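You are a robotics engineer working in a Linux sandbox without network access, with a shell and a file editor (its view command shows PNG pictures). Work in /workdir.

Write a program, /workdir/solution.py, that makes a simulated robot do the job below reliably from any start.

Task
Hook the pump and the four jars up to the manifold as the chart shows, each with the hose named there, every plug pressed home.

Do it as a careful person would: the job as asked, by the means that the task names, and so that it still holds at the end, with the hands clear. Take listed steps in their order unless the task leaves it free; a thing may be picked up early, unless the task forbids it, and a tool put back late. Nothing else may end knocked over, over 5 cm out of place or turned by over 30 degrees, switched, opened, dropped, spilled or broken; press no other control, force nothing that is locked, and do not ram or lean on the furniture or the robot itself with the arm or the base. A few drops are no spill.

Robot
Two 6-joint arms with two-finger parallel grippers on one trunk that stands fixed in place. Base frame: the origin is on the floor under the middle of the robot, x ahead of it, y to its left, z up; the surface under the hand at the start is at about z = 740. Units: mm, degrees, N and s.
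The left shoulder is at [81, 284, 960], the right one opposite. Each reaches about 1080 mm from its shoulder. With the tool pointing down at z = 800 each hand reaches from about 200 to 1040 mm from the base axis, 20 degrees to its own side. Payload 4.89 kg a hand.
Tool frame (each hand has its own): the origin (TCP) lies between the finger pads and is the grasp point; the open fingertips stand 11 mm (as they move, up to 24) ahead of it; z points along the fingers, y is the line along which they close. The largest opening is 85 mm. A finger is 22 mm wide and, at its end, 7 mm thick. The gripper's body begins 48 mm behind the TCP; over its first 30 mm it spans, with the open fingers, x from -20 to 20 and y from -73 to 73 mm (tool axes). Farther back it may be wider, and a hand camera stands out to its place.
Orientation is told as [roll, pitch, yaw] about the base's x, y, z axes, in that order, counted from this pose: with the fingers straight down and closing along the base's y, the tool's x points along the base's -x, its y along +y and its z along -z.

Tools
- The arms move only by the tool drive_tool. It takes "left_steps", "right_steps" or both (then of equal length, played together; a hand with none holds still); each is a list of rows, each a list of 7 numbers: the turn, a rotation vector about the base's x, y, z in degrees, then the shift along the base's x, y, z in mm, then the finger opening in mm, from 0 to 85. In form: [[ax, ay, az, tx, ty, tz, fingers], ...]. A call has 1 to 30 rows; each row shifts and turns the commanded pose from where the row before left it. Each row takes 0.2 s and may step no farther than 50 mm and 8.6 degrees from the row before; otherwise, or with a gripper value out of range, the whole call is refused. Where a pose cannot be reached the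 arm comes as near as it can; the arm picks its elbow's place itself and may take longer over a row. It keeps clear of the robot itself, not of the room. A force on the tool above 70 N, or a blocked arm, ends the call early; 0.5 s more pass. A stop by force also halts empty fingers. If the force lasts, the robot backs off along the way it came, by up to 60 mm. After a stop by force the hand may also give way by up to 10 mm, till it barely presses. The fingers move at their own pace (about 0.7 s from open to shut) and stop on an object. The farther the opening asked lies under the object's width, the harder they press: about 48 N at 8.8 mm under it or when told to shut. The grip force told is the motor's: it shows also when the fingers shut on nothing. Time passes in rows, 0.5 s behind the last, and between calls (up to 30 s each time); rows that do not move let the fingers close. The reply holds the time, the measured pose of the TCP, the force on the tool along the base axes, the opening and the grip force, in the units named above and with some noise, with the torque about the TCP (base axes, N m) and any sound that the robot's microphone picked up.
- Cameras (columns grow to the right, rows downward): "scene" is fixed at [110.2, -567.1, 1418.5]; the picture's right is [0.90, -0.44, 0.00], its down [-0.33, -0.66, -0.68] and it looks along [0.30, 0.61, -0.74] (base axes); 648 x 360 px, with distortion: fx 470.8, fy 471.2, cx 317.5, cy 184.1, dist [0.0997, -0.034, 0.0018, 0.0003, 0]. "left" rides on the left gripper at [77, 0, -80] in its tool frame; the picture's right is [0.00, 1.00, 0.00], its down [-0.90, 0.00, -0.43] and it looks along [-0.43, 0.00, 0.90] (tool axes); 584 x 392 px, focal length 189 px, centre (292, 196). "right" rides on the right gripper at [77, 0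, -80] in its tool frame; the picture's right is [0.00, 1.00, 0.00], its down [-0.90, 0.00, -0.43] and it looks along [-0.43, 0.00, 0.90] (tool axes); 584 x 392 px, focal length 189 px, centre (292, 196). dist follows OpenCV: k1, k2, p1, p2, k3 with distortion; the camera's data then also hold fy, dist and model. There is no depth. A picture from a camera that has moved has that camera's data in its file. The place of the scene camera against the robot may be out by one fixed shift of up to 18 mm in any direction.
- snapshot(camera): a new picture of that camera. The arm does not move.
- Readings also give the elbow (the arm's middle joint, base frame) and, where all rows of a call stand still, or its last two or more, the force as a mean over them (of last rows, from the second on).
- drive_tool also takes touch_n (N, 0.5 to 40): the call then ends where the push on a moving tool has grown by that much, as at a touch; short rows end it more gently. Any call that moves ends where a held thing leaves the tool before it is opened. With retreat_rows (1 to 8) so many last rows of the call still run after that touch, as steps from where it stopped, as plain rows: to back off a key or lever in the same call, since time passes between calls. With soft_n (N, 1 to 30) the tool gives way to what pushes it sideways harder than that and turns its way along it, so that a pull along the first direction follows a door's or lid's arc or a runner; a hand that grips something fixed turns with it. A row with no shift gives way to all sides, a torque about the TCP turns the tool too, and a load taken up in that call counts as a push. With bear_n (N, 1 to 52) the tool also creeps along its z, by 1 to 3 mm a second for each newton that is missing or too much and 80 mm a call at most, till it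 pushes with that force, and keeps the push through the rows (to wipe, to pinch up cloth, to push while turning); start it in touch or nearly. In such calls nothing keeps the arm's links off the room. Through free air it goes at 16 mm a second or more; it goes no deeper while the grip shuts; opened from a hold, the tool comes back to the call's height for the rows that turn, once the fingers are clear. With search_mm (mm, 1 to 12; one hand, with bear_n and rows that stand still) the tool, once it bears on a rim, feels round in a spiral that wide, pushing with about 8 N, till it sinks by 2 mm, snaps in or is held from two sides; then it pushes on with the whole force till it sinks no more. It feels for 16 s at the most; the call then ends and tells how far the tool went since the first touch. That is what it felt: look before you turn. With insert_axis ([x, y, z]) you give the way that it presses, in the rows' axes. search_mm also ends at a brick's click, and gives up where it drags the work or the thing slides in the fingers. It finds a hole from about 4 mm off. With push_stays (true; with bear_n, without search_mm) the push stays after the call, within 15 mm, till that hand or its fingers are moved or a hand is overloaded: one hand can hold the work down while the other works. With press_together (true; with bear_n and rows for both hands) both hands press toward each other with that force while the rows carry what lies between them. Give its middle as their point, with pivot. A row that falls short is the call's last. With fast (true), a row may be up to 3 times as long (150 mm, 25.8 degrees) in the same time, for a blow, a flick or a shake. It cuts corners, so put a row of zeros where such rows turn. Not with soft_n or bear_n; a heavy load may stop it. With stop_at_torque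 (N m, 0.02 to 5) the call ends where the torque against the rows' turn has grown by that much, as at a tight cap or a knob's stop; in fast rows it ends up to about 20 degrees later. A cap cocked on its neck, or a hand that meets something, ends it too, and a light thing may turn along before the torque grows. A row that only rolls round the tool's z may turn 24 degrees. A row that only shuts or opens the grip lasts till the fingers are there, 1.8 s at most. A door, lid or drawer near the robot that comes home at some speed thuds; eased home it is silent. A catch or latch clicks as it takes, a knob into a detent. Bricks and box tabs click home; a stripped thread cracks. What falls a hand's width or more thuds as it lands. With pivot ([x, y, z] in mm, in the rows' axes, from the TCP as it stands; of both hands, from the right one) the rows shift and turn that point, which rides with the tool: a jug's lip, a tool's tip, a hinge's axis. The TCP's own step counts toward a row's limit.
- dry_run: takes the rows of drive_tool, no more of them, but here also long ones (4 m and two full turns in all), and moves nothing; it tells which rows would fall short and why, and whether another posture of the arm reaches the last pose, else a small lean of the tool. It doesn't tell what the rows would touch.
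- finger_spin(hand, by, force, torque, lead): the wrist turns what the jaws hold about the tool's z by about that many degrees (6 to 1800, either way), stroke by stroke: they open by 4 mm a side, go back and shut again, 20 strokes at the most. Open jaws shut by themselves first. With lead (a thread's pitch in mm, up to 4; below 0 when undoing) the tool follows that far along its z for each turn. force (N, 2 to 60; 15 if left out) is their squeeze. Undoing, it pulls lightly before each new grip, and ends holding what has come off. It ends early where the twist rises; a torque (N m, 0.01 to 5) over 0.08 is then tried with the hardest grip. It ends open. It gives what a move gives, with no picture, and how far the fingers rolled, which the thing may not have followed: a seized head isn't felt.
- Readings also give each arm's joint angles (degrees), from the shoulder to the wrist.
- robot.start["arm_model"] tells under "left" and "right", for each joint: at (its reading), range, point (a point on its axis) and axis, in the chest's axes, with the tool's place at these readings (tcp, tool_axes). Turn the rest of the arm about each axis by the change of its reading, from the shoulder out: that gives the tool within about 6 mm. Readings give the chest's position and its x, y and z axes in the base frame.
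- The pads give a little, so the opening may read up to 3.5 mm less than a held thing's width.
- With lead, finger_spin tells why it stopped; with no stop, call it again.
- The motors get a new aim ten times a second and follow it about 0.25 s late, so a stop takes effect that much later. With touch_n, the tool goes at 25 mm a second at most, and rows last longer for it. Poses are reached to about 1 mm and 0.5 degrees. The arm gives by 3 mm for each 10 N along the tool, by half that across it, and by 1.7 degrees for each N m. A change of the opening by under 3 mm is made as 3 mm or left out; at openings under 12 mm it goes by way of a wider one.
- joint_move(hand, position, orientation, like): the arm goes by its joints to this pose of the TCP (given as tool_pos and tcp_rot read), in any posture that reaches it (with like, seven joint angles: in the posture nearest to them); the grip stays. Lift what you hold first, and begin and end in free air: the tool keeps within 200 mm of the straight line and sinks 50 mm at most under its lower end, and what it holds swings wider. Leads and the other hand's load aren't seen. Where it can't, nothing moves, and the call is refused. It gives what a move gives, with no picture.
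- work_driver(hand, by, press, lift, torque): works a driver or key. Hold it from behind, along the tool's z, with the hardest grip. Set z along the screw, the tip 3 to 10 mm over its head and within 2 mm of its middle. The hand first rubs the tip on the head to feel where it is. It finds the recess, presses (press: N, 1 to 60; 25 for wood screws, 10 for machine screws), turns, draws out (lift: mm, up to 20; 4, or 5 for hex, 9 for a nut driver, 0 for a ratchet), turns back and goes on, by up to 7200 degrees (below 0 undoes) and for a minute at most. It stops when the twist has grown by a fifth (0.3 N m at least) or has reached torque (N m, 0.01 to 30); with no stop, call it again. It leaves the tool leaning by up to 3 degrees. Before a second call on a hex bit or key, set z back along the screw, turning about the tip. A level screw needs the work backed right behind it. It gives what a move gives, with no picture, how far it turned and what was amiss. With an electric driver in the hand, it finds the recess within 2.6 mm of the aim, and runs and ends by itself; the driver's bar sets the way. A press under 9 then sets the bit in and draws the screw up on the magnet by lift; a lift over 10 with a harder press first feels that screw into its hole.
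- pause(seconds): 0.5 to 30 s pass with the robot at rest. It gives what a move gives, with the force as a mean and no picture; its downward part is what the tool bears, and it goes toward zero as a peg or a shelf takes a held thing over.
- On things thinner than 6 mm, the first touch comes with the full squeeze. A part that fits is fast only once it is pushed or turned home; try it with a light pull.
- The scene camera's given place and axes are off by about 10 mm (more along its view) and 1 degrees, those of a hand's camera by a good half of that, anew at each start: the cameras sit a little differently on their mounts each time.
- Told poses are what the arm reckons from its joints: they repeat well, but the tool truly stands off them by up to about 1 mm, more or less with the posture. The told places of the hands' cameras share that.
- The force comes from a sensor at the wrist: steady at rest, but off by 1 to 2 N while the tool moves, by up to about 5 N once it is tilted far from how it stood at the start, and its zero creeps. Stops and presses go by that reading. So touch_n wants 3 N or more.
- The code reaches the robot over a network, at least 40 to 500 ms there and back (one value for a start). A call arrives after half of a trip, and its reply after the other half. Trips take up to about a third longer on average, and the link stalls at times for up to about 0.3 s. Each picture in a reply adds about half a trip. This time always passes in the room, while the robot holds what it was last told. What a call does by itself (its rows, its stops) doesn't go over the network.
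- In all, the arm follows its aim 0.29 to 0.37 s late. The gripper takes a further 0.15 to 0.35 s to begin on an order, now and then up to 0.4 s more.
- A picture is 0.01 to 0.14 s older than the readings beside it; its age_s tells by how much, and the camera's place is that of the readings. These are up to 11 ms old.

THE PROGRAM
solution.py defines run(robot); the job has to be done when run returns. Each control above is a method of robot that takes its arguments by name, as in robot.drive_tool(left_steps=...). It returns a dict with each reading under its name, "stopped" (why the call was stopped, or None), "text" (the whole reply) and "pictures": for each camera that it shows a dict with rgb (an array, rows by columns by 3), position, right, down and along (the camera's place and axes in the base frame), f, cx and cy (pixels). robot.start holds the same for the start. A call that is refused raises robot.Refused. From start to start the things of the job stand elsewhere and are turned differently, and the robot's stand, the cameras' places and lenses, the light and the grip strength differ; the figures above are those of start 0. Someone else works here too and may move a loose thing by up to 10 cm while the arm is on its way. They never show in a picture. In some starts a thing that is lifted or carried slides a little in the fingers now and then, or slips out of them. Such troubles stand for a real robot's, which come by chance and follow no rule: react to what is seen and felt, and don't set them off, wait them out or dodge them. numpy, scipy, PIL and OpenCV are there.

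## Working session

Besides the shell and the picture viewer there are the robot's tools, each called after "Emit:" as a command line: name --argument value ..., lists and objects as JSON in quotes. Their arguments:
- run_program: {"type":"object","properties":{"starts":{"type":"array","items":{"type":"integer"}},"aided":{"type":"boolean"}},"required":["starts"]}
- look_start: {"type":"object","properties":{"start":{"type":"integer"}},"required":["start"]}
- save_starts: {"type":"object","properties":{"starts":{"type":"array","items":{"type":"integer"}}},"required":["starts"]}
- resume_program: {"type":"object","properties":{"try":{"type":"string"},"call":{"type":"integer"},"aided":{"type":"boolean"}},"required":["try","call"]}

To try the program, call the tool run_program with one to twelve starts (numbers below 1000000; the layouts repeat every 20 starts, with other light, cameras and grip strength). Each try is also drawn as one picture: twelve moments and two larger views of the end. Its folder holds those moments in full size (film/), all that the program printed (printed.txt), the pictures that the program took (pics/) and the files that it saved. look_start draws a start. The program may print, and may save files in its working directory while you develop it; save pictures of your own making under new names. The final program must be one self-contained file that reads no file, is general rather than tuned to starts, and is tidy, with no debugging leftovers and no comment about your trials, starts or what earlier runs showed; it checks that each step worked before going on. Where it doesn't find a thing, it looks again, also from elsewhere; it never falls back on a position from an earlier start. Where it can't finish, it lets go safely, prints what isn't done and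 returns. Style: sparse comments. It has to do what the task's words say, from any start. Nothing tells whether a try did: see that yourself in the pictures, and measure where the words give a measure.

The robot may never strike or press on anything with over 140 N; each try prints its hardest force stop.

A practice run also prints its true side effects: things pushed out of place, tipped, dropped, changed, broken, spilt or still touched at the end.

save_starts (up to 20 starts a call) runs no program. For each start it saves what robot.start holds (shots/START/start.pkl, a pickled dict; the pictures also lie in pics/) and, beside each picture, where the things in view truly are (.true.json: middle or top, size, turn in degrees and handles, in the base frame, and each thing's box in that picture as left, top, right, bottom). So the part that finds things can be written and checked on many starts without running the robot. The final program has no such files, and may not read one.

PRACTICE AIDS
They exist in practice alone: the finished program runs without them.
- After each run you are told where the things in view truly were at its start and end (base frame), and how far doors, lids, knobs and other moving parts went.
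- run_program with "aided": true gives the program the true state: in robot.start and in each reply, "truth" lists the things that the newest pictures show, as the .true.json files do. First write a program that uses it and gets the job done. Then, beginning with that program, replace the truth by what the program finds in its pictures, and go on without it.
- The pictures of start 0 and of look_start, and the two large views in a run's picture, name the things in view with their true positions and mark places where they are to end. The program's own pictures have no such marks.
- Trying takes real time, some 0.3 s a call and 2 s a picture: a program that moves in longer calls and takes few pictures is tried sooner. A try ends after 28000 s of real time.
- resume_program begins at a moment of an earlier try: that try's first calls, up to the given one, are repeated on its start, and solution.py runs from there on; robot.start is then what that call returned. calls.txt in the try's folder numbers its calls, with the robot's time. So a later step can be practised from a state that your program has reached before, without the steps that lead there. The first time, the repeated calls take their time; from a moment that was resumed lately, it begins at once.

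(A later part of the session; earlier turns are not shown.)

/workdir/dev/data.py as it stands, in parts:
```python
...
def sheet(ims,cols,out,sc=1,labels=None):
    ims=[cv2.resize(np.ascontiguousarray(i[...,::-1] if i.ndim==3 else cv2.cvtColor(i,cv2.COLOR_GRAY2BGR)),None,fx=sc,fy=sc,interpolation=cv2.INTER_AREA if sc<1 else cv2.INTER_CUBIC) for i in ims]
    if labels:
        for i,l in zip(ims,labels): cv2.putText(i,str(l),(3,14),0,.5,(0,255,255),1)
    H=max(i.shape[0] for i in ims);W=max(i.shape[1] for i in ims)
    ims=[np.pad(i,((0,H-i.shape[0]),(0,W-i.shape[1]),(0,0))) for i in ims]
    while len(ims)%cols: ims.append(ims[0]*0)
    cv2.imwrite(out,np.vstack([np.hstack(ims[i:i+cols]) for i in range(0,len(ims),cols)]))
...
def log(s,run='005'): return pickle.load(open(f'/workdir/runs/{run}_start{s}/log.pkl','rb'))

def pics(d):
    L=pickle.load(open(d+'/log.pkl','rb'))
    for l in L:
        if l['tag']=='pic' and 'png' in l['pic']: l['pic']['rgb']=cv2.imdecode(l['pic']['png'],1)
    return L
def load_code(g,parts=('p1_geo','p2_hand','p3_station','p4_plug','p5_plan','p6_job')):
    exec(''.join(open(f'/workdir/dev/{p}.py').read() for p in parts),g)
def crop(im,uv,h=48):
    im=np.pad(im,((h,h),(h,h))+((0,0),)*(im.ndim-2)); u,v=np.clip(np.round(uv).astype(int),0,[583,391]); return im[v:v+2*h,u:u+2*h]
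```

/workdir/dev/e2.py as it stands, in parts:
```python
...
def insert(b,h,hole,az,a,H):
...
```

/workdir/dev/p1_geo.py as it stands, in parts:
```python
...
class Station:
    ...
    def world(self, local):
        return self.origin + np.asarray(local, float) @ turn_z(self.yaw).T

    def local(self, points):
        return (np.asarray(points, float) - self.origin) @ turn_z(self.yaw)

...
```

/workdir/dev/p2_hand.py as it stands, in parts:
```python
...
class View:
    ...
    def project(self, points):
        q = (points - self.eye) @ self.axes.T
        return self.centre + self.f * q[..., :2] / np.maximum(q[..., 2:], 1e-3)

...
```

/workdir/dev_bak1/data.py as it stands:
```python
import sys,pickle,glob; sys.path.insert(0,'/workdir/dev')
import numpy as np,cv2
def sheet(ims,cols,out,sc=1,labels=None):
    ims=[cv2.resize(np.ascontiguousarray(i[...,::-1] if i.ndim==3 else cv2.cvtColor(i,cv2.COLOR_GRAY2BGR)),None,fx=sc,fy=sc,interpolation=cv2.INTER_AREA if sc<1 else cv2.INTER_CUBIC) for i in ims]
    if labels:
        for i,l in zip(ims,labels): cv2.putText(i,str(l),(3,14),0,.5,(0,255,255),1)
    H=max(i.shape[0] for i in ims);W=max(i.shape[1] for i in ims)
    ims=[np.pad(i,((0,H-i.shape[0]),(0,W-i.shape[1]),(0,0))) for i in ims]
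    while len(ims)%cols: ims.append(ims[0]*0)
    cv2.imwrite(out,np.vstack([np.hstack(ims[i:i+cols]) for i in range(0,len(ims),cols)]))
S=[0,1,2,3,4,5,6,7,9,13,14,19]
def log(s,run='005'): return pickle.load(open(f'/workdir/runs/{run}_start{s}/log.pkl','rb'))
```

Emit:
run_program --starts '[200,204,207,209,213,214,215,216,217,219]'

```text
start 200: the program ran to its end; ended at 836 s after 490 calls; force stops 0; side effects: none; picture: runs/017_start200/film.png
truly, at the start (base frame, mm): black hose middle [397.0, 460.0, 753.0]; black hose plug middle [292.0, 473.0, 756.0], turned 40.0 degrees; black hose plug middle [294.0, 435.0, 756.0], turned -34.0 degrees; yellow hose middle [426.0, 538.0, 752.0]; yellow hose plug middle [287.0, 548.0, 756.0], turned 17.0 degrees; yellow hose plug middle [290.0, 510.0, 756.0], turned -10.0 degrees; red hose middle [425.0, -212.0, 752.0]; red hose plug middle [291.0, -173.0, 756.0], turned 1.0 degrees; red hose plug middle [286.0, -210.0, 756.0], turned -18.0 degrees; blue hose middle [413.0, -290.0, 752.0]; blue hose plug middle [280.0, -250.0, 756.0], turned 2.0 degrees; blue hose plug middle [274.0, -288.0, 756.0], turned -22.0 degrees; green hose middle [437.0, -134.0, 752.0]; green hose plug middle [303.0, -96.0, 756.0], turned 5.0 degrees; green hose plug middle [297.0, -133.0, 756.0], turned -19.0 degrees; corn jar with adapter middle [489.0, 321.0, 825.0], turned -86.0 degrees
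truly, at the end (base frame, mm): black hose middle [376.0, 250.0, 909.0]; black hose plug middle [376.0, 308.0, 821.0], turned 125.0 degrees; black hose plug middle [372.0, 213.0, 792.0], turned -147.0 degrees; yellow hose middle [398.0, 217.0, 913.0]; yellow hose plug middle [384.0, 58.0, 792.0], turned 126.0 degrees; yellow hose plug middle [489.0, 321.0, 904.0], turned -103.0 degrees; red hose middle [416.0, 229.0, 963.0]; red hose plug middle [376.0, 161.0, 792.0], turned -146.0 degrees; red hose plug middle [497.0, 225.0, 904.0], turned -67.0 degrees; blue hose middle [484.0, 110.0, 880.0]; blue hose plug middle [388.0, 5.0, 792.0], turned -176.0 degrees; blue hose plug middle [504.0, 130.0, 904.0], turned 3.0 degrees; green hose middle [490.0, 47.0, 881.0]; green hose plug middle [511.0, 34.0, 904.0], turned 104.0 degrees; green hose plug middle [380.0, 109.0, 792.0], turned -168.0 degrees; long hose board middle [401.0, -208.0, 744.0], turned -98.0 degrees
All ten plugs have snapped home.
troubles ["c380 t646 p68 TROUBLE text=the green plug can't be seated as it is hel"]

start 204: the program ran to its end; ended at 645 s after 459 calls; force stops 0; side effects: none; picture: runs/017_start204/film.png
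truly, at the start (base frame, mm): black hose middle [399.0, 452.0, 753.0]; black hose plug middle [294.0, 460.0, 756.0], turned 43.0 degrees; black hose plug middle [298.0, 422.0, 756.0], turned -31.0 degrees; yellow hose middle [424.0, 531.0, 752.0]; yellow hose plug middle [285.0, 535.0, 756.0], turned 20.0 degrees; yellow hose plug middle [289.0, 497.0, 756.0], turned -7.0 degrees; red hose middle [416.0, -176.0, 752.0]; red hose plug middle [278.0, -156.0, 756.0], turned 9.0 degrees; red hose plug middle [278.0, -194.0, 756.0], turned -10.0 degrees; blue hose middle [415.0, -255.0, 752.0]; blue hose plug middle [277.0, -234.0, 756.0], turned 10.0 degrees; blue hose plug middle [277.0, -272.0, 756.0], turned -14.0 degrees; green hose middle [417.0, -97.0, 752.0]; green hose plug middle [279.0, -78.0, 756.0], turned 13.0 degrees; green hose plug middle [279.0, -116.0, 756.0], turned -11.0 degrees; corn jar with adapter middle [504.0, 319.0, 825.0], turned -90.0 degrees
truly, at the end (base frame, mm): black hose middle [401.0, 256.0, 907.0]; black hose plug middle [390.0, 315.0, 821.0], turned 120.0 degrees; black hose plug middle [379.0, 220.0, 792.0], turned -151.0 degrees; yellow hose middle [406.0, 230.0, 904.0]; yellow hose plug middle [379.0, 64.0, 792.0], turned 121.0 degrees; yellow hose plug middle [504.0, 319.0, 904.0], turned -108.0 degrees; red hose middle [441.0, 248.0, 946.0]; red hose plug middle [379.0, 168.0, 792.0], turned -180.0 degrees; red hose plug middle [505.0, 223.0, 904.0], turned -71.0 degrees; blue hose middle [413.0, 136.0, 909.0]; blue hose plug middle [379.0, 12.0, 792.0], turned -179.0 degrees; blue hose plug middle [504.0, 127.0, 904.0], turned 0.0 degrees; green hose middle [492.0, 99.0, 918.0]; green hose plug middle [379.0, 116.0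, 792.0], turned -179.0 degrees; green hose plug middle [504.0, 31.0, 904.0], turned -20.0 degrees; long hose board middle [392.0, -176.0, 744.0], turned -91.0 degrees
All ten plugs have snapped home.
troubles []

start 207: the program ran to its end; ended at 658 s after 427 calls; force stops 0; side effects: none; picture: runs/017_start207/film.png
truly, at the start (base frame, mm): black hose middle [444.0, 387.0, 753.0]; black hose plug middle [340.0, 403.0, 756.0], turned 39.0 degrees; black hose plug middle [341.0, 365.0, 756.0], turned -36.0 degrees; yellow hose middle [476.0, 464.0, 752.0]; yellow hose plug middle [338.0, 479.0, 756.0], turned 15.0 degrees; yellow hose plug middle [339.0, 441.0, 756.0], turned -12.0 degrees; red hose middle [475.0, -232.0, 752.0]; red hose plug middle [337.0, -207.0, 756.0], turned 7.0 degrees; red hose plug middle [336.0, -245.0, 756.0], turned -13.0 degrees; blue hose middle [471.0, -311.0, 752.0]; blue hose plug middle [334.0, -285.0, 756.0], turned 8.0 degrees; blue hose plug middle [332.0, -323.0, 756.0], turned -16.0 degrees; green hose middle [478.0, -153.0, 752.0]; green hose plug middle [341.0, -129.0, 756.0], turned 11.0 degrees; green hose plug middle [339.0, -167.0, 756.0], turned -13.0 degrees; peas jar with adapter middle [554.0, -19.0, 825.0], turned -90.0 degrees
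truly, at the end (base frame, mm): black hose middle [433.0, 207.0, 909.0]; black hose plug middle [440.0, 265.0, 820.0], turned 121.0 degrees; black hose plug middle [429.0, 170.0, 792.0], turned -172.0 degrees; yellow hose middle [454.0, 176.0, 907.0]; yellow hose plug middle [429.0, 15.0, 792.0], turned 121.0 degrees; yellow hose plug middle [554.0, 269.0, 904.0], turned -108.0 degrees; red hose middle [472.0, 193.0, 954.0]; red hose plug middle [429.0, 118.0, 792.0], turned -180.0 degrees; red hose plug middle [554.0, 173.0, 904.0], turned -70.0 degrees; blue hose middle [461.0, 85.0, 910.0]; blue hose plug middle [429.0, -37.0, 792.0], turned -179.0 degrees; blue hose plug middle [554.0, 77.0, 904.0], turned -2.0 degrees; green hose middle [543.0, 38.0, 903.0]; green hose plug middle [429.0, 66.0, 792.0], turned 180.0 degrees; green hose plug middle [554.0, -18.0, 904.0], turned -21.0 degrees; long hose board middle [450.0, -231.0, 744.0], turned -93.0 degrees
All ten plugs have snapped home.
troubles []

start 209: the program ran to its end; ended at 720 s after 494 calls; force stops 0; side effects: none; picture: runs/017_start209/film.png
truly, at the start (base frame, mm): black hose middle [402.0, 595.0, 753.0]; black hose plug middle [297.0, 609.0, 756.0], turned 40.0 degrees; black hose plug middle [299.0, 571.0, 756.0], turned -35.0 degrees; yellow hose middle [432.0, 673.0, 752.0]; yellow hose plug middle [293.0, 685.0, 756.0], turned 16.0 degrees; yellow hose plug middle [295.0, 647.0, 756.0], turned -11.0 degrees; red hose middle [436.0, -34.0, 752.0]; red hose plug middle [298.0, -11.0, 756.0], turned 8.0 degrees; red hose plug middle [297.0, -49.0, 756.0], turned -11.0 degrees; blue hose middle [434.0, -113.0, 752.0]; blue hose plug middle [296.0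, -89.0, 756.0], turned 9.0 degrees; blue hose plug middle [295.0, -127.0, 756.0], turned -15.0 degrees; green hose middle [438.0, 45.0, 752.0]; green hose plug middle [300.0, 67.0, 756.0], turned 12.0 degrees; green hose plug middle [299.0, 29.0, 756.0], turned -12.0 degrees; peas jar with adapter middle [493.0, 179.0, 825.0], turned -90.0 degrees
truly, at the end (base frame, mm): black hose middle [374.0, 407.0, 909.0]; black hose plug middle [377.0, 462.0, 820.0], turned 133.0 degrees; black hose plug middle [367.0, 367.0, 792.0], turned -118.0 degrees; yellow hose middle [391.0, 378.0, 900.0]; yellow hose plug middle [368.0, 212.0, 792.0], turned 151.0 degrees; yellow hose plug middle [491.0, 467.0, 904.0], turned -107.0 degrees; red hose middle [412.0, 398.0, 948.0]; red hose plug middle [367.0, 315.0, 792.0], turned -161.0 degrees; red hose plug middle [492.0, 371.0, 904.0], turned -73.0 degrees; blue hose middle [400.0, 284.0, 908.0]; blue hose plug middle [368.0, 160.0, 792.0], turned -179.0 degrees; blue hose plug middle [492.0, 275.0, 904.0], turned -7.0 degrees; green hose middle [448.0, 249.0, 921.0]; green hose plug middle [367.0, 263.0, 792.0], turned -180.0 degrees; green hose plug middle [493.0, 180.0, 904.0], turned -20.0 degrees
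All ten plugs have snapped home.
troubles []

start 213: the program ran to its end; ended at 1070 s after 806 calls; force stops 1, the hardest at 90 N; side effects: vac jar corn tipped; vac jar beans tipped; vac stand is still touched; vac hose black is still touched; picture: runs/017_start213/film.png
truly, at the start (base frame, mm): black hose middle [581.0, 581.0, 753.0]; black hose plug middle [476.0, 573.0, 756.0], turned 52.0 degrees; black hose plug middle [485.0, 536.0, 756.0], turned -23.0 degrees; yellow hose middle [594.0, 663.0, 752.0]; yellow hose plug middle [456.0, 647.0, 756.0], turned 28.0 degrees; yellow hose plug middle [466.0, 610.0, 756.0], turned 1.0 degrees; red hose middle [571.0, -86.0, 752.0]; red hose plug middle [433.0, -67.0, 756.0], turned 9.0 degrees; red hose plug middle [433.0, -105.0, 756.0], turned -10.0 degrees; blue hose middle [570.0, -165.0, 752.0]; blue hose plug middle [433.0, -145.0, 756.0], turned 10.0 degrees; blue hose plug middle [432.0, -183.0, 756.0], turned -14.0 degrees; green hose middle [571.0, -7.0, 752.0]; green hose plug middle [433.0, 11.0, 756.0], turned 13.0 degrees; green hose plug middle [433.0, -27.0, 756.0], turned -11.0 degrees; long hose board middle [547.0, -86.0, 744.0], turned -90.0 degrees
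truly, at the end (base frame, mm): black hose middle [646.0, 568.0, 819.0]; black hose plug middle [584.0, 477.0, 793.0], turned -163.0 degrees; black hose plug middle [632.0, 635.0, 751.0], turned -106.0 degrees; yellow hose middle [565.0, 505.0, 802.0]; yellow hose plug middle [546.0, 326.0, 793.0], turned 108.0 degrees; yellow hose plug middle [686.0, 642.0, 785.0], turned 48.0 degrees; red hose middle [478.0, 416.0, 851.0]; red hose plug middle [570.0, 426.0, 793.0], turned 177.0 degrees; red hose plug middle [603.0, 411.0, 842.0], turned -58.0 degrees; blue hose middle [599.0, 386.0, 901.0]; blue hose plug middle [533.0, 275.0, 792.0], turned 168.0 degrees; blue hose plug middle [682.0, 355.0, 904.0], turned -15.0 degrees; green hose middle [644.0, 331.0, 896.0]; green hose plug middle [558.0, 375.0, 792.0], turned 166.0 degrees; green hose plug middle [659.0, 262.0, 904.0], turned -33.0 degrees; jar vacuum station middle [634.0, 417.0, 776.0], turned -104.0 degrees
CRASH RuntimeError('too many troubles')
troubles ['c149 t192 p43 TROUBLE text=no loose black plug is to be seen', 'c221 t276 p67 TROUBLE text=no loose black plug is to be seen', 'c302 t373 p94 TROUBLE text=no loose black plug is to be seen', 'c374 t454 p118 TROUBLE text=no loose black plug is to be seen', 'c758 t1007 p190 TROUBLE text=no loose black plug is to be seen']

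start 214: the program ran to its end; ended at 603 s after 430 calls; force stops 0; side effects: none; picture: runs/017_start214/film.png
truly, at the start (base frame, mm): black hose middle [390.0, 500.0, 753.0]; black hose plug middle [285.0, 514.0, 756.0], turned 40.0 degrees; black hose plug middle [287.0, 476.0, 756.0], turned -34.0 degrees; yellow hose middle [419.0, 578.0, 752.0]; yellow hose plug middle [281.0, 590.0, 756.0], turned 17.0 degrees; yellow hose plug middle [283.0, 552.0, 756.0], turned -11.0 degrees; red hose middle [420.0, -142.0, 752.0]; red hose plug middle [281.0, -126.0, 756.0], turned 11.0 degrees; red hose plug middle [282.0, -164.0, 756.0], turned -8.0 degrees; blue hose middle [421.0, -221.0, 752.0]; blue hose plug middle [283.0, -204.0, 756.0], turned 12.0 degrees; blue hose plug middle [284.0, -242.0, 756.0], turned -12.0 degrees; green hose middle [417.0, -63.0, 752.0]; green hose plug middle [279.0, -48.0, 756.0], turned 15.0 degrees; green hose plug middle [280.0, -86.0, 756.0], turned -9.0 degrees; corn jar with adapter middle [504.0, 369.0, 825.0], turned -90.0 degrees
truly, at the end (base frame, mm): black hose middle [387.0, 306.0, 908.0]; black hose plug middle [390.0, 365.0, 820.0], turned 122.0 degrees; black hose plug middle [379.0, 270.0, 792.0], turned -141.0 degrees; yellow hose middle [405.0, 271.0, 914.0]; yellow hose plug middle [379.0, 114.0, 792.0], turned 124.0 degrees; yellow hose plug middle [504.0, 369.0, 904.0], turned -108.0 degrees; red hose middle [423.0, 280.0, 962.0]; red hose plug middle [379.0, 218.0, 792.0], turned -180.0 degrees; red hose plug middle [504.0, 273.0, 905.0], turned -70.0 degrees; blue hose middle [464.0, 159.0, 905.0]; blue hose plug middle [379.0, 62.0, 792.0], turned 179.0 degrees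; blue hose plug middle [504.0, 177.0, 904.0], turned 0.0 degrees; green hose middle [465.0, 144.0, 909.0]; green hose plug middle [379.0, 166.0, 792.0], turned -180.0 degrees; green hose plug middle [504.0, 81.0, 904.0], turned -20.0 degrees
All ten plugs have snapped home.
troubles []

start 215: the program ran to its end; ended at 678 s after 401 calls; force stops 0; side effects: none; picture: runs/017_start215/film.png
truly, at the start (base frame, mm): black hose middle [473.0, 574.0, 753.0]; black hose plug middle [368.0, 566.0, 756.0], turned 52.0 degrees; black hose plug middle [378.0, 529.0, 756.0], turned -22.0 degrees; yellow hose middle [487.0, 656.0, 752.0]; yellow hose plug middle [349.0, 639.0, 756.0], turned 28.0 degrees; yellow hose plug middle [358.0, 602.0, 756.0], turned 1.0 degrees; red hose middle [508.0, -87.0, 752.0]; red hose plug middle [369.0, -71.0, 756.0], turned 11.0 degrees; red hose plug middle [370.0, -109.0, 756.0], turned -9.0 degrees; blue hose middle [509.0, -166.0, 752.0]; blue hose plug middle [370.0, -149.0, 756.0], turned 11.0 degrees; blue hose plug middle [371.0, -187.0, 756.0], turned -12.0 degrees; green hose middle [506.0, -8.0, 752.0]; green hose plug middle [367.0, 7.0, 756.0], turned 14.0 degrees; green hose plug middle [368.0, -31.0, 756.0], turned -10.0 degrees; corn jar with adapter middle [535.0, 417.0, 825.0], turned -90.0 degrees
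truly, at the end (base frame, mm): black hose middle [431.0, 354.0, 907.0]; black hose plug middle [421.0, 413.0, 820.0], turned 121.0 degrees; black hose plug middle [410.0, 318.0, 792.0], turned -131.0 degrees; yellow hose middle [441.0, 315.0, 916.0]; yellow hose plug middle [411.0, 162.0, 792.0], turned 131.0 degrees; yellow hose plug middle [535.0, 417.0, 904.0], turned -108.0 degrees; red hose middle [428.0, 341.0, 949.0]; red hose plug middle [411.0, 266.0, 792.0], turned -169.0 degrees; red hose plug middle [535.0, 322.0, 904.0], turned -11.0 degrees; blue hose middle [517.0, 207.0, 881.0]; blue hose plug middle [412.0, 110.0, 792.0], turned -180.0 degrees; blue hose plug middle [536.0, 226.0, 904.0], turned 0.0 degrees; green hose middle [514.0, 197.0, 947.0]; green hose plug middle [411.0, 214.0, 792.0], turned -180.0 degrees; green hose plug middle [537.0, 129.0, 904.0], turned -80.0 degrees
All ten plugs have snapped home.
troubles []

start 216: the program ran to its end; ended at 667 s after 450 calls; force stops 0; side effects: none; picture: runs/017_start216/film.png
truly, at the start (base frame, mm): black hose middle [457.0, 548.0, 753.0]; black hose plug middle [352.0, 559.0, 756.0], turned 41.0 degrees; black hose plug middle [355.0, 521.0, 756.0], turned -33.0 degrees; yellow hose middle [486.0, 626.0, 752.0]; yellow hose plug middle [347.0, 635.0, 756.0], turned 17.0 degrees; yellow hose plug middle [349.0, 597.0, 756.0], turned -10.0 degrees; red hose middle [488.0, -101.0, 752.0]; red hose plug middle [354.0, -63.0, 756.0], turned 2.0 degrees; red hose plug middle [348.0, -101.0, 756.0], turned -18.0 degrees; blue hose middle [477.0, -179.0, 752.0]; blue hose plug middle [343.0, -140.0, 756.0], turned 2.0 degrees; blue hose plug middle [338.0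, -178.0, 756.0], turned -21.0 degrees; green hose middle [499.0, -23.0, 752.0]; green hose plug middle [365.0, 14.0, 756.0], turned 5.0 degrees; green hose plug middle [359.0, -23.0, 756.0], turned -19.0 degrees; corn jar with adapter middle [554.0, 419.0, 825.0], turned -90.0 degrees
truly, at the end (base frame, mm): black hose middle [437.0, 357.0, 909.0]; black hose plug middle [440.0, 415.0, 821.0], turned 120.0 degrees; black hose plug middle [429.0, 320.0, 792.0], turned -131.0 degrees; yellow hose middle [454.0, 325.0, 907.0]; yellow hose plug middle [429.0, 165.0, 792.0], turned 130.0 degrees; yellow hose plug middle [554.0, 419.0, 904.0], turned -109.0 degrees; red hose middle [473.0, 343.0, 955.0]; red hose plug middle [429.0, 268.0, 792.0], turned -170.0 degrees; red hose plug middle [554.0, 323.0, 904.0], turned -70.0 degrees; blue hose middle [460.0, 237.0, 907.0]; blue hose plug middle [429.0, 112.0, 792.0], turned -179.0 degrees; blue hose plug middle [554.0, 228.0, 904.0], turned 0.0 degrees; green hose middle [508.0, 200.0, 921.0]; green hose plug middle [429.0, 216.0, 792.0], turned -180.0 degrees; green hose plug middle [554.0, 131.0, 904.0], turned -16.0 degrees
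All ten plugs have snapped home.
troubles []

start 217: the program ran to its end; ended at 590 s after 420 calls; force stops 0; side effects: none; picture: runs/017_start217/film.png
truly, at the start (base frame, mm): black hose middle [463.0, 505.0, 753.0]; black hose plug middle [357.0, 511.0, 756.0], turned 44.0 degrees; black hose plug middle [362.0, 473.0, 756.0], turned -31.0 degrees; yellow hose middle [487.0, 584.0, 752.0]; yellow hose plug middle [349.0, 587.0, 756.0], turned 20.0 degrees; yellow hose plug middle [353.0, 549.0, 756.0], turned -7.0 degrees; red hose middle [491.0, -161.0, 752.0]; red hose plug middle [357.0, -122.0, 756.0], turned 1.0 degrees; red hose plug middle [352.0, -159.0, 756.0], turned -18.0 degrees; blue hose middle [480.0, -239.0, 752.0]; blue hose plug middle [346.0, -199.0, 756.0], turned 2.0 degrees; blue hose plug middle [340.0, -236.0, 756.0], turned -22.0 degrees; green hose middle [503.0, -82.0, 752.0]; green hose plug middle [369.0, -44.0, 756.0], turned 5.0 degrees; green hose plug middle [363.0, -82.0, 756.0], turned -19.0 degrees; beans jar with adapter middle [554.0, 273.0, 825.0], turned -90.0 degrees
truly, at the end (base frame, mm): black hose middle [438.0, 306.0, 908.0]; black hose plug middle [440.0, 365.0, 820.0], turned 121.0 degrees; black hose plug middle [429.0, 270.0, 792.0], turned -142.0 degrees; yellow hose middle [457.0, 270.0, 914.0]; yellow hose plug middle [429.0, 114.0, 792.0], turned 121.0 degrees; yellow hose plug middle [554.0, 369.0, 904.0], turned -108.0 degrees; red hose middle [473.0, 278.0, 963.0]; red hose plug middle [429.0, 218.0, 792.0], turned -179.0 degrees; red hose plug middle [554.0, 273.0, 905.0], turned -70.0 degrees; blue hose middle [460.0, 186.0, 907.0]; blue hose plug middle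 [429.0, 62.0, 792.0], turned -180.0 degrees; blue hose plug middle [554.0, 177.0, 904.0], turned -1.0 degrees; green hose middle [510.0, 150.0, 921.0]; green hose plug middle [429.0, 166.0, 792.0], turned -180.0 degrees; green hose plug middle [554.0, 81.0, 904.0], turned -20.0 degrees
All ten plugs have snapped home.
troubles []

start 219: the program ran to its end; ended at 618 s after 443 calls; force stops 0; side effects: none; picture: runs/017_start219/film.png
truly, at the start (base frame, mm): black hose middle [590.0, 492.0, 753.0]; black hose plug middle [486.0, 476.0, 756.0], turned 55.0 degrees; black hose plug middle [498.0, 440.0, 756.0], turned -19.0 degrees; yellow hose middle [598.0, 574.0, 752.0]; yellow hose plug middle [461.0, 548.0, 756.0], turned 32.0 degrees; yellow hose plug middle [474.0, 512.0, 756.0], turned 5.0 degrees; red hose middle [601.0, -190.0, 752.0]; red hose plug middle [465.0, -160.0, 756.0], turned 5.0 degrees; red hose plug middle [462.0, -198.0, 756.0], turned -15.0 degrees; blue hose middle [595.0, -269.0, 752.0]; blue hose plug middle [459.0, -238.0, 756.0], turned 6.0 degrees; blue hose plug middle [456.0, -276.0, 756.0], turned -18.0 degrees; green hose middle [608.0, -111.0, 752.0]; green hose plug middle [471.0, -82.0, 756.0], turned 9.0 degrees; green hose plug middle [468.0, -120.0, 756.0], turned -15.0 degrees; corn jar with adapter middle [654.0, 319.0, 825.0], turned -90.0 degrees
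truly, at the end (base frame, mm): black hose middle [546.0, 256.0, 908.0]; black hose plug middle [540.0, 315.0, 822.0], turned 119.0 degrees; black hose plug middle [529.0, 220.0, 792.0], turned -170.0 degrees; yellow hose middle [555.0, 232.0, 904.0]; yellow hose plug middle [529.0, 65.0, 792.0], turned 123.0 degrees; yellow hose plug middle [654.0, 319.0, 904.0], turned -107.0 degrees; red hose middle [585.0, 252.0, 938.0]; red hose plug middle [529.0, 168.0, 792.0], turned -180.0 degrees; red hose plug middle [654.0, 223.0, 904.0], turned -10.0 degrees; blue hose middle [560.0, 136.0, 907.0]; blue hose plug middle [529.0, 12.0, 792.0], turned -180.0 degrees; blue hose plug middle [653.0, 127.0, 904.0], turned -1.0 degrees; green hose middle [634.0, 100.0, 930.0]; green hose plug middle [529.0, 116.0, 792.0], turned 179.0 degrees; green hose plug middle [654.0, 31.0, 904.0], turned -20.0 degrees
All ten plugs have snapped home.
troubles []
```

```bash
cd /workdir; awk '{c=substr($1,2)+0} c<=150' runs/017_start213/notes.txt | grep -v " dry \| travel \| press " | cut -c1-215; echo; grep -E " (TROUBLE|seated|heard|snag|CRASH) " runs/017_start213/notes.txt | cut -c1-110; echo 219; grep -v " travel \| dry " runs/017_start219/notes.txt | sed -n '/port=pump turn/,/seated/p' | cut -c1-130
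```

```text
c5 t5 p1 spot scores=(0.97)
c19 t21 p5 calibrated n=37 views=4 origin=[593.4, 274.0, 739.6] yaw=-0.01 fix=[-9.3, -1.9, -10.5, 0.2, 0.2, 0.6]
c36 t50 p10 calibrated n=45 views=5 origin=[592.8, 274.9, 740.7] yaw=-0.12 fix=[-3.6, -6.4, 10.1, 0.4, 0.4, 0.1]
c45 t63 p13 found colour=black near=190 plugs=(([-111.9, 299.9, 16.0], 16.0, -0.0, 0.62), ([-102.2, 263.2, 16.0], 16.9, -0.0, 0.57))
c54 t73 p16 found colour=black near=125 plugs=(([-111.8, 299.4, 16.0], 14.8, -0.0, 0.69), ([-99.5, 266.4, 5.6], 5.1, 27.4, 0.47))
c57 t81 p16 grasp cost=7.9 tilt=50 yaw=14.8
c58 t81 p17 pregrasp d=[0.52, 0.47, 0.0] turn=0.37 dip=-0.0 q=0.74
c59 t84 p17 down miss=[-0.62, 0.1, -0.12, 0.51, -0.1] plug=([476.4, 573.4, 756.7], -0.0)
c63 t93 p17 seat port=PUMP port turn=30.0 pitch=-40.0 cost=6.0
c64 t93 p18 hole off=[-0.91, 0.04] opening=18.4
c67 t100 p18 touch tap=(0, 0) off=[-0.5, -0.3, 9.0, -0.5, -0.1] f=[1.0, -0.7, -2.1]
c76 t112 p19 seated port=PUMP port stands=True snapped=True pic=False
c86 t124 p22 found colour=black near=190 plugs=()
c95 t133 p25 found colour=black near=270 plugs=()
c104 t144 p28 found colour=black near=270 plugs=(([-63.8, 44.5, 57.8], 102.5, 72.4, 0.35), ([-60.0, 35.2, 52.0], 116.1, -0.0, 0.32))
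c113 t154 p31 found colour=black near=270 plugs=()
c122 t163 p34 found colour=black near=270 plugs=()
c131 t172 p37 found colour=black near=270 plugs=(([-63.8, 45.3, 56.9], 23.3, -75.1, 0.35))
c140 t181 p40 found colour=black near=270 plugs=(([-66.0, 46.0, 56.2], -37.3, 85.5, 0.37), ([-28.9, 157.9, 154.7], 174.3, -11.9, 0.28))
c149 t192 p43 found colour=black near=125 plugs=(([-46.2, 108.1, 130.2], 70.8, 32.5, 0.3), ([-60.8, 89.4, 139.4], 89.1, 41.4, 0.29))
c149 t192 p43 TROUBLE text=no loose black plug is to be seen
  File "solution.py", line 1200, in hook_up
    self.pick(hose, port, failures)
    ~~~~~~~~~^^^^^^^^^^^^^^^^^^^^^^
  File "solution.py", line 1010, in pick
    if self.travel(poised(grasp, tilt, 45), then=[grasp, raised(grasp, 45)]):
       ~~~~~~~~~~~^^^^^^^^^^^^^^^^^^^^^^^^^^^^^^^^^^^^^^^^^^^^^^^^^^^^^^^^^^
  File "solution.py", line 901, in travel
    raise Trouble(f"the {self.hand.name} hand was {stopped}")
<run_path>.Trouble: the left hand was stopped in row 14 (left hand): the force on the tool passed its limit at 90 N (the readings are from after the stop); the commanded pose is now the measured one

During handling of the above exception, another exception occurred:

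Traceback (most recent call last):
  File "solution.py", line 1314, in run
    _run(_Spy(robot))
    ~~~~^^^^^^^^^^^^^
  File "solution.py", line 1243, in run
    work(left, right, hoses)
    ~~~~^^^^^^^^^^^^^^^^^^^^
  File "solution.py", line 1235, in work
    worker.hook_up(hose)
    ~~~~~~~~~~~~~~^^^^^^
  File "solution.py", line 1206, in hook_up
    note("TROUBLE", text=str(trouble))
    ~~~~^^^^^^^^^^^^^^^^^^^^^^^^^^^^^^
  File "solution.py", line 1274, in note
    raise RuntimeError("too many troubles")
RuntimeError: too many troubles


c76 t112 p19 seated port=PUMP port stands=True snapped=True pic=False
c149 t192 p43 TROUBLE text=no loose black plug is to be seen
c221 t276 p67 TROUBLE text=no loose black plug is to be seen
c302 t373 p94 TROUBLE text=no loose black plug is to be seen
c374 t454 p118 TROUBLE text=no loose black plug is to be seen
c405 t499 p124 seated port=corn jar stands=True snapped=True pic=False
c439 t550 p130 seated port=CORN port stands=True snapped=True pic=False
c486 t620 p136 seated port=BEANS port stands=True snapped=True pic=False
c530 t686 p142 seated port=beans jar stands=True snapped=True pic=False
c562 t733 p148 seated port=APPLE port stands=True snapped=True pic=False
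c616 t808 p157 seated port=apple jar stands=True snapped=True pic=False
c649 t859 p163 seated port=PEAS port stands=True snapped=True pic=False
c692 t920 p169 seated port=peas jar stands=True snapped=True pic=False
c758 t1007 p190 TROUBLE text=no loose black plug is to be seen
c806 t1070 p205 CRASH text=Traceback (most recent call last):
219
c107 t141 p27 seat port=pump turn=-90.0 pitch=-60.0 cost=2.0
c108 t141 p28 hole off=[-0.73, -0.17] opening=16.0
c111 t147 p28 touch tap=(0, 0) off=[-0.2, -1.1, 9.1, 0.0, 0.2] f=[-0.5, -0.2, -2.8]
c112 t148 p28 press off=[540.8, 334.4, 11.5] f=[-3.9, -3.3, 9.3] heard=None
c113 t149 p28 press off=[540.6, 334.2, 9.0] f=[-3.5, -1.0, 13.6] heard=None
c114 t150 p28 press off=[540.4, 334.4, 7.7] f=[-4.2, -3.9, 24.7] heard=None
c115 t151 p28 press off=[540.3, 334.3, 5.5] f=[-3.1, -2.0, 30.6] heard=None
c119 t158 p29 seated port=pump stands=True snapped=True pic=False
```

View /workdir/runs/017_start213/film.png

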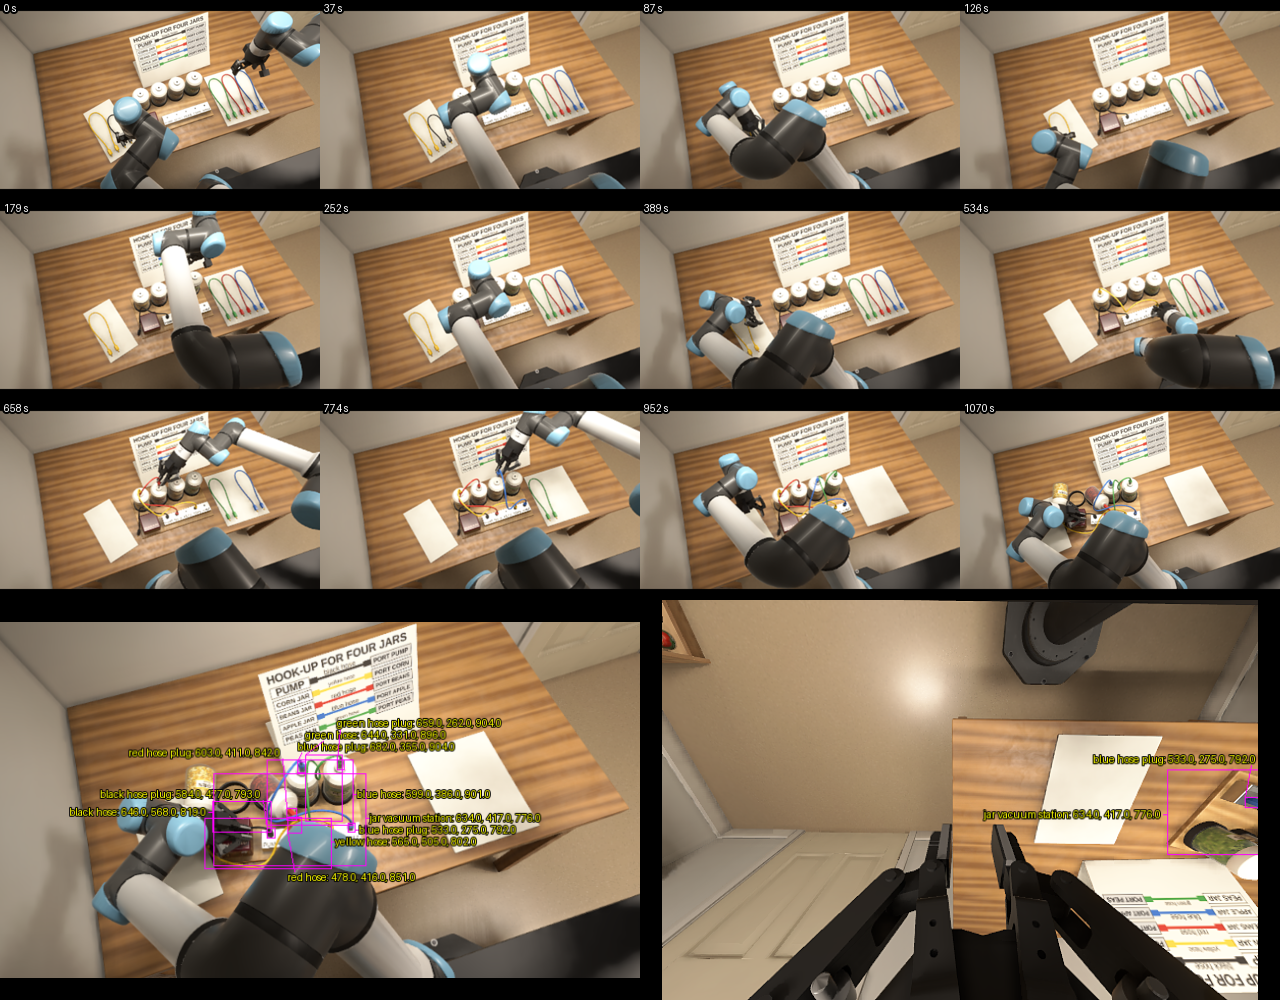

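```bash
cd /workdir; python - <<'E'
import sys; sys.path.insert(0,'dev')
from data import *
import collections
g={}; load_code(g)
L=pics('runs/017_start213')
P={l['n']:l for l in L if l['tag']=='pic'}
st=g['Station']([592.8,274.9,740.7],-0.12)
ims=[];labs=[]
for n in (20,21,22,26,27,28,29,30):
    l=P[n]; V=g['View'](l['pic'],l['pose'],l['op'],l['fix'])
    c=V.project(st.world([-70,195,30]))
    ims.append(crop(V.rgb,c,75)); labs.append(n)
sheet(ims,4,'/workdir/v.png',2.4,labs)
for l in L:
    if l['tag'] in('found','travel','grasp') and l['call']>790: print(l['call'],l['tag'],str([np.round(w).tolist() for w in l['way']] if 'way' in l else [(np.round(p[0]).tolist(),round(p[1]),round(p[2]),round(p[3],2)) for p in l.get('plugs',[])])[:230])
Z=collections.defaultdict(list)
for d in glob.glob('runs/012_start*')+glob.glob('runs/011_start*'):
    LL=pickle.load(open(d+'/log.pkl','rb')); last={}
    for l in LL:
        if l['tag']=='pic':
            for t in l.get('truth') or []:
                if 'plug' in t['name']:
                    z=t['centre'][2]
                    for k in (792,820,904):
                        if abs(z-k)<3: last[t['name'],k]=z
    for (n,k),z in last.items(): Z[k].append(round(z-k,2))
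for k in Z: print(k,collections.Counter(np.round(Z[k],1).tolist()).most_common())
E
```

```text
792 travel [[455.0, 735.0, 934.0, -0.0, 10.0]]
794 found [([-10.0, 204.0, 61.0], -72, -72, 0.37), ([3.0, 186.0, 36.0], 131, 20, 0.33)]
795 travel [[630.0, 558.0, 835.0, 40.0, 10.0]]
798 travel [[576.0, 540.0, 869.0, 40.0, -15.0]]
801 travel [[575.0, 537.0, 909.0, -40.0, -15.0]]
803 found [([-11.0, 203.0, 53.0], 42, 86, 0.42), ([58.0, 192.0, 37.0], 20, -4, 0.35), ([-4.0, 190.0, 33.0], 135, 42, 0.27)]
805 travel [[576.0, 537.0, 909.0, -40.0, -15.0], [576.0, 537.0, 909.0, -69.0, -27.0], [591.0, 539.0, 885.0, -98.0, -38.0], [591.0, 539.0, 807.0, -98.0, -38.0]]
792 [(0.0, 66), (1.0, 5), (2.0, 1)]
820 [(0.0, 15), (1.0, 1)]
904 [(0.0, 52), (1.0, 6)]
```

View /workdir/v.png

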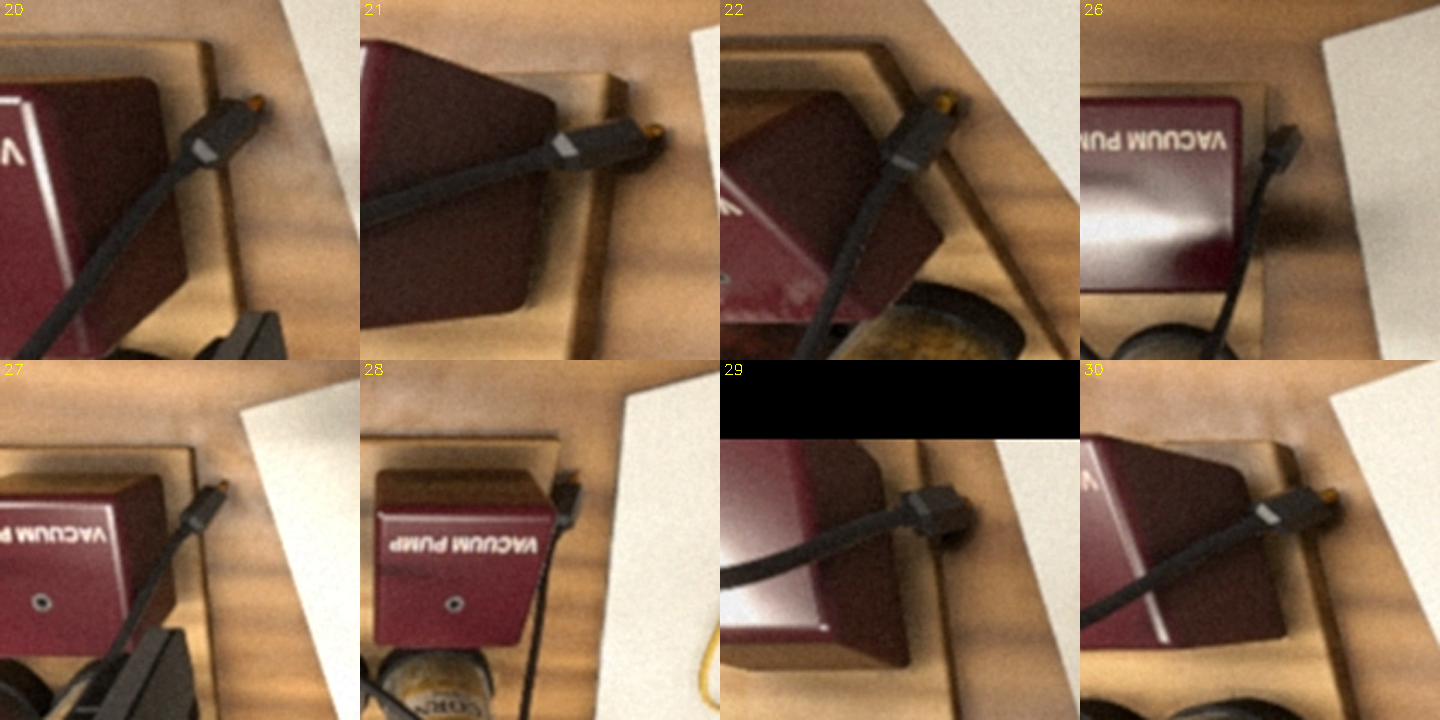

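```bash
cd /workdir; cat dev/t_bench.py | head -40; nproc; python - <<'E'
import sys; sys.path.insert(0,'dev')
from data import *
g={}; load_code(g)
st=g['Station']([592.8,274.9,740.7],-0.12)
ims=[]
for d,ns,loc in (('runs/017_start213',(20,21,22),[-70,195,30]),('runs/017_start213',(14,15,16),[-105,270,16]),('runs/016_start41',(28,29,30),[-40,160,70]),('runs/015_start40',(28,29,30),[-60,190,40])):
    L=pics(d); P={l['n']:l for l in L if l['tag']=='pic'}
    cal=[l for l in L if l['tag']=='calibrated'][1]; st=g['Station'](cal['origin'],cal['yaw'])
    T=[st.local(t['centre']).round().tolist() for n in range(ns[0],ns[0]+12) for t in (P[n].get('truth') or []) if t['name']=='black hose plug']
    print(d,np.unique(T,axis=0).tolist() if T else None)
    for n in ns:
        l=P[n]; V=g['View'](l['pic'],l['pose'],l['op'],l['fix']); c=V.project(st.world(loc))
        m=g['colour_mask'](V,'black')
        ims+= [crop(V.rgb,c,65),cv2.cvtColor(crop((m*255).astype(np.uint8),c,65),cv2.COLOR_GRAY2RGB)]
sheet(ims,6,'/workdir/v.png',1.9)
E
```

```text
from data import *
load_code(globals())
import os
if not os.path.exists('/tmp/bench.pkl'):
    B=[]
    for d in sorted(glob.glob('/workdir/runs/01[1-9]_*')):
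        if not os.path.exists(d+'/log.pkl'): continue
        L=pics(d); st=[l for l in L if l['tag']=='calibrated'][1]; st=Station(st['origin'],st['yaw']); seen=[]
        for i,l in enumerate(L):
            if l['tag']=='found' and l['colour']=='black':
                P=[m for m in L[:i] if m['tag']=='pic'][-3:]
                T=[[t for t in m['truth'] if t['name']=='black hose plug' and t['centre'][2]<785] for m in P]
                for t in T[0]:
                    c=np.array(t['centre'])
                    if all(any(np.linalg.norm(c-u['centre'])<1.5 for u in tt) for tt in T) and np.linalg.norm(c[:2]-P[0]['pose'][:2])<170 and not any(np.linalg.norm(c-x)<3 for x in seen):
                        seen.append(c); B.append((d[-11:],P[0]['n'],st.origin,st.yaw,c,90-t['tilt'],[{k:m[k] for k in ('pic','pose','op','fix')} for m in P]))
    for b in B:
        for m in b[-1]: m['pic'].pop('png',None)
    pickle.dump(B,open('/tmp/bench.pkl','wb'))
B=pickle.load(open('/tmp/bench.pkl','rb'))
def bench(verbose=True):
    E=[]
    for d,n,o,yaw,c,dip,P in B:
        st=Station(o,yaw); S=[Sight(View(m['pic'],m['pose'],m['op'],m['fix']),'black') for m in P]
        F=find_plugs(S,st,c-[60,60,12],c+[60,60,60],4)
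        f=min(F,key=lambda p:np.linalg.norm(p.at(6)-c)-p.quality*20) if F else None
        E.append((np.linalg.norm(f.at(6)-c),abs(f.dip()-dip),f.quality) if f else (99,99,0))
        if verbose: print(d[-7:],n,f'dip{dip}',(f.at(6)-c).round(1) if f else None,np.round(E[-1][1:],2))
    E=np.array(E); print('median',np.median(E,0).round(2),'p85',np.percentile(E[:,:2],85,axis=0).round(1),'minq',np.sort(E[:,2])[:4].round(2),'bad',(E[:,0]>3).sum(),len(E))
if __name__=='__main__': bench()
2
runs/017_start213 None
runs/017_start213 None
runs/016_start41 [[-63.0, 45.0, 52.0], [-46.0, 150.0, 84.0]]
runs/015_start40 [[-76.0, 202.0, 23.0], [-64.0, 45.0, 51.0]]
```

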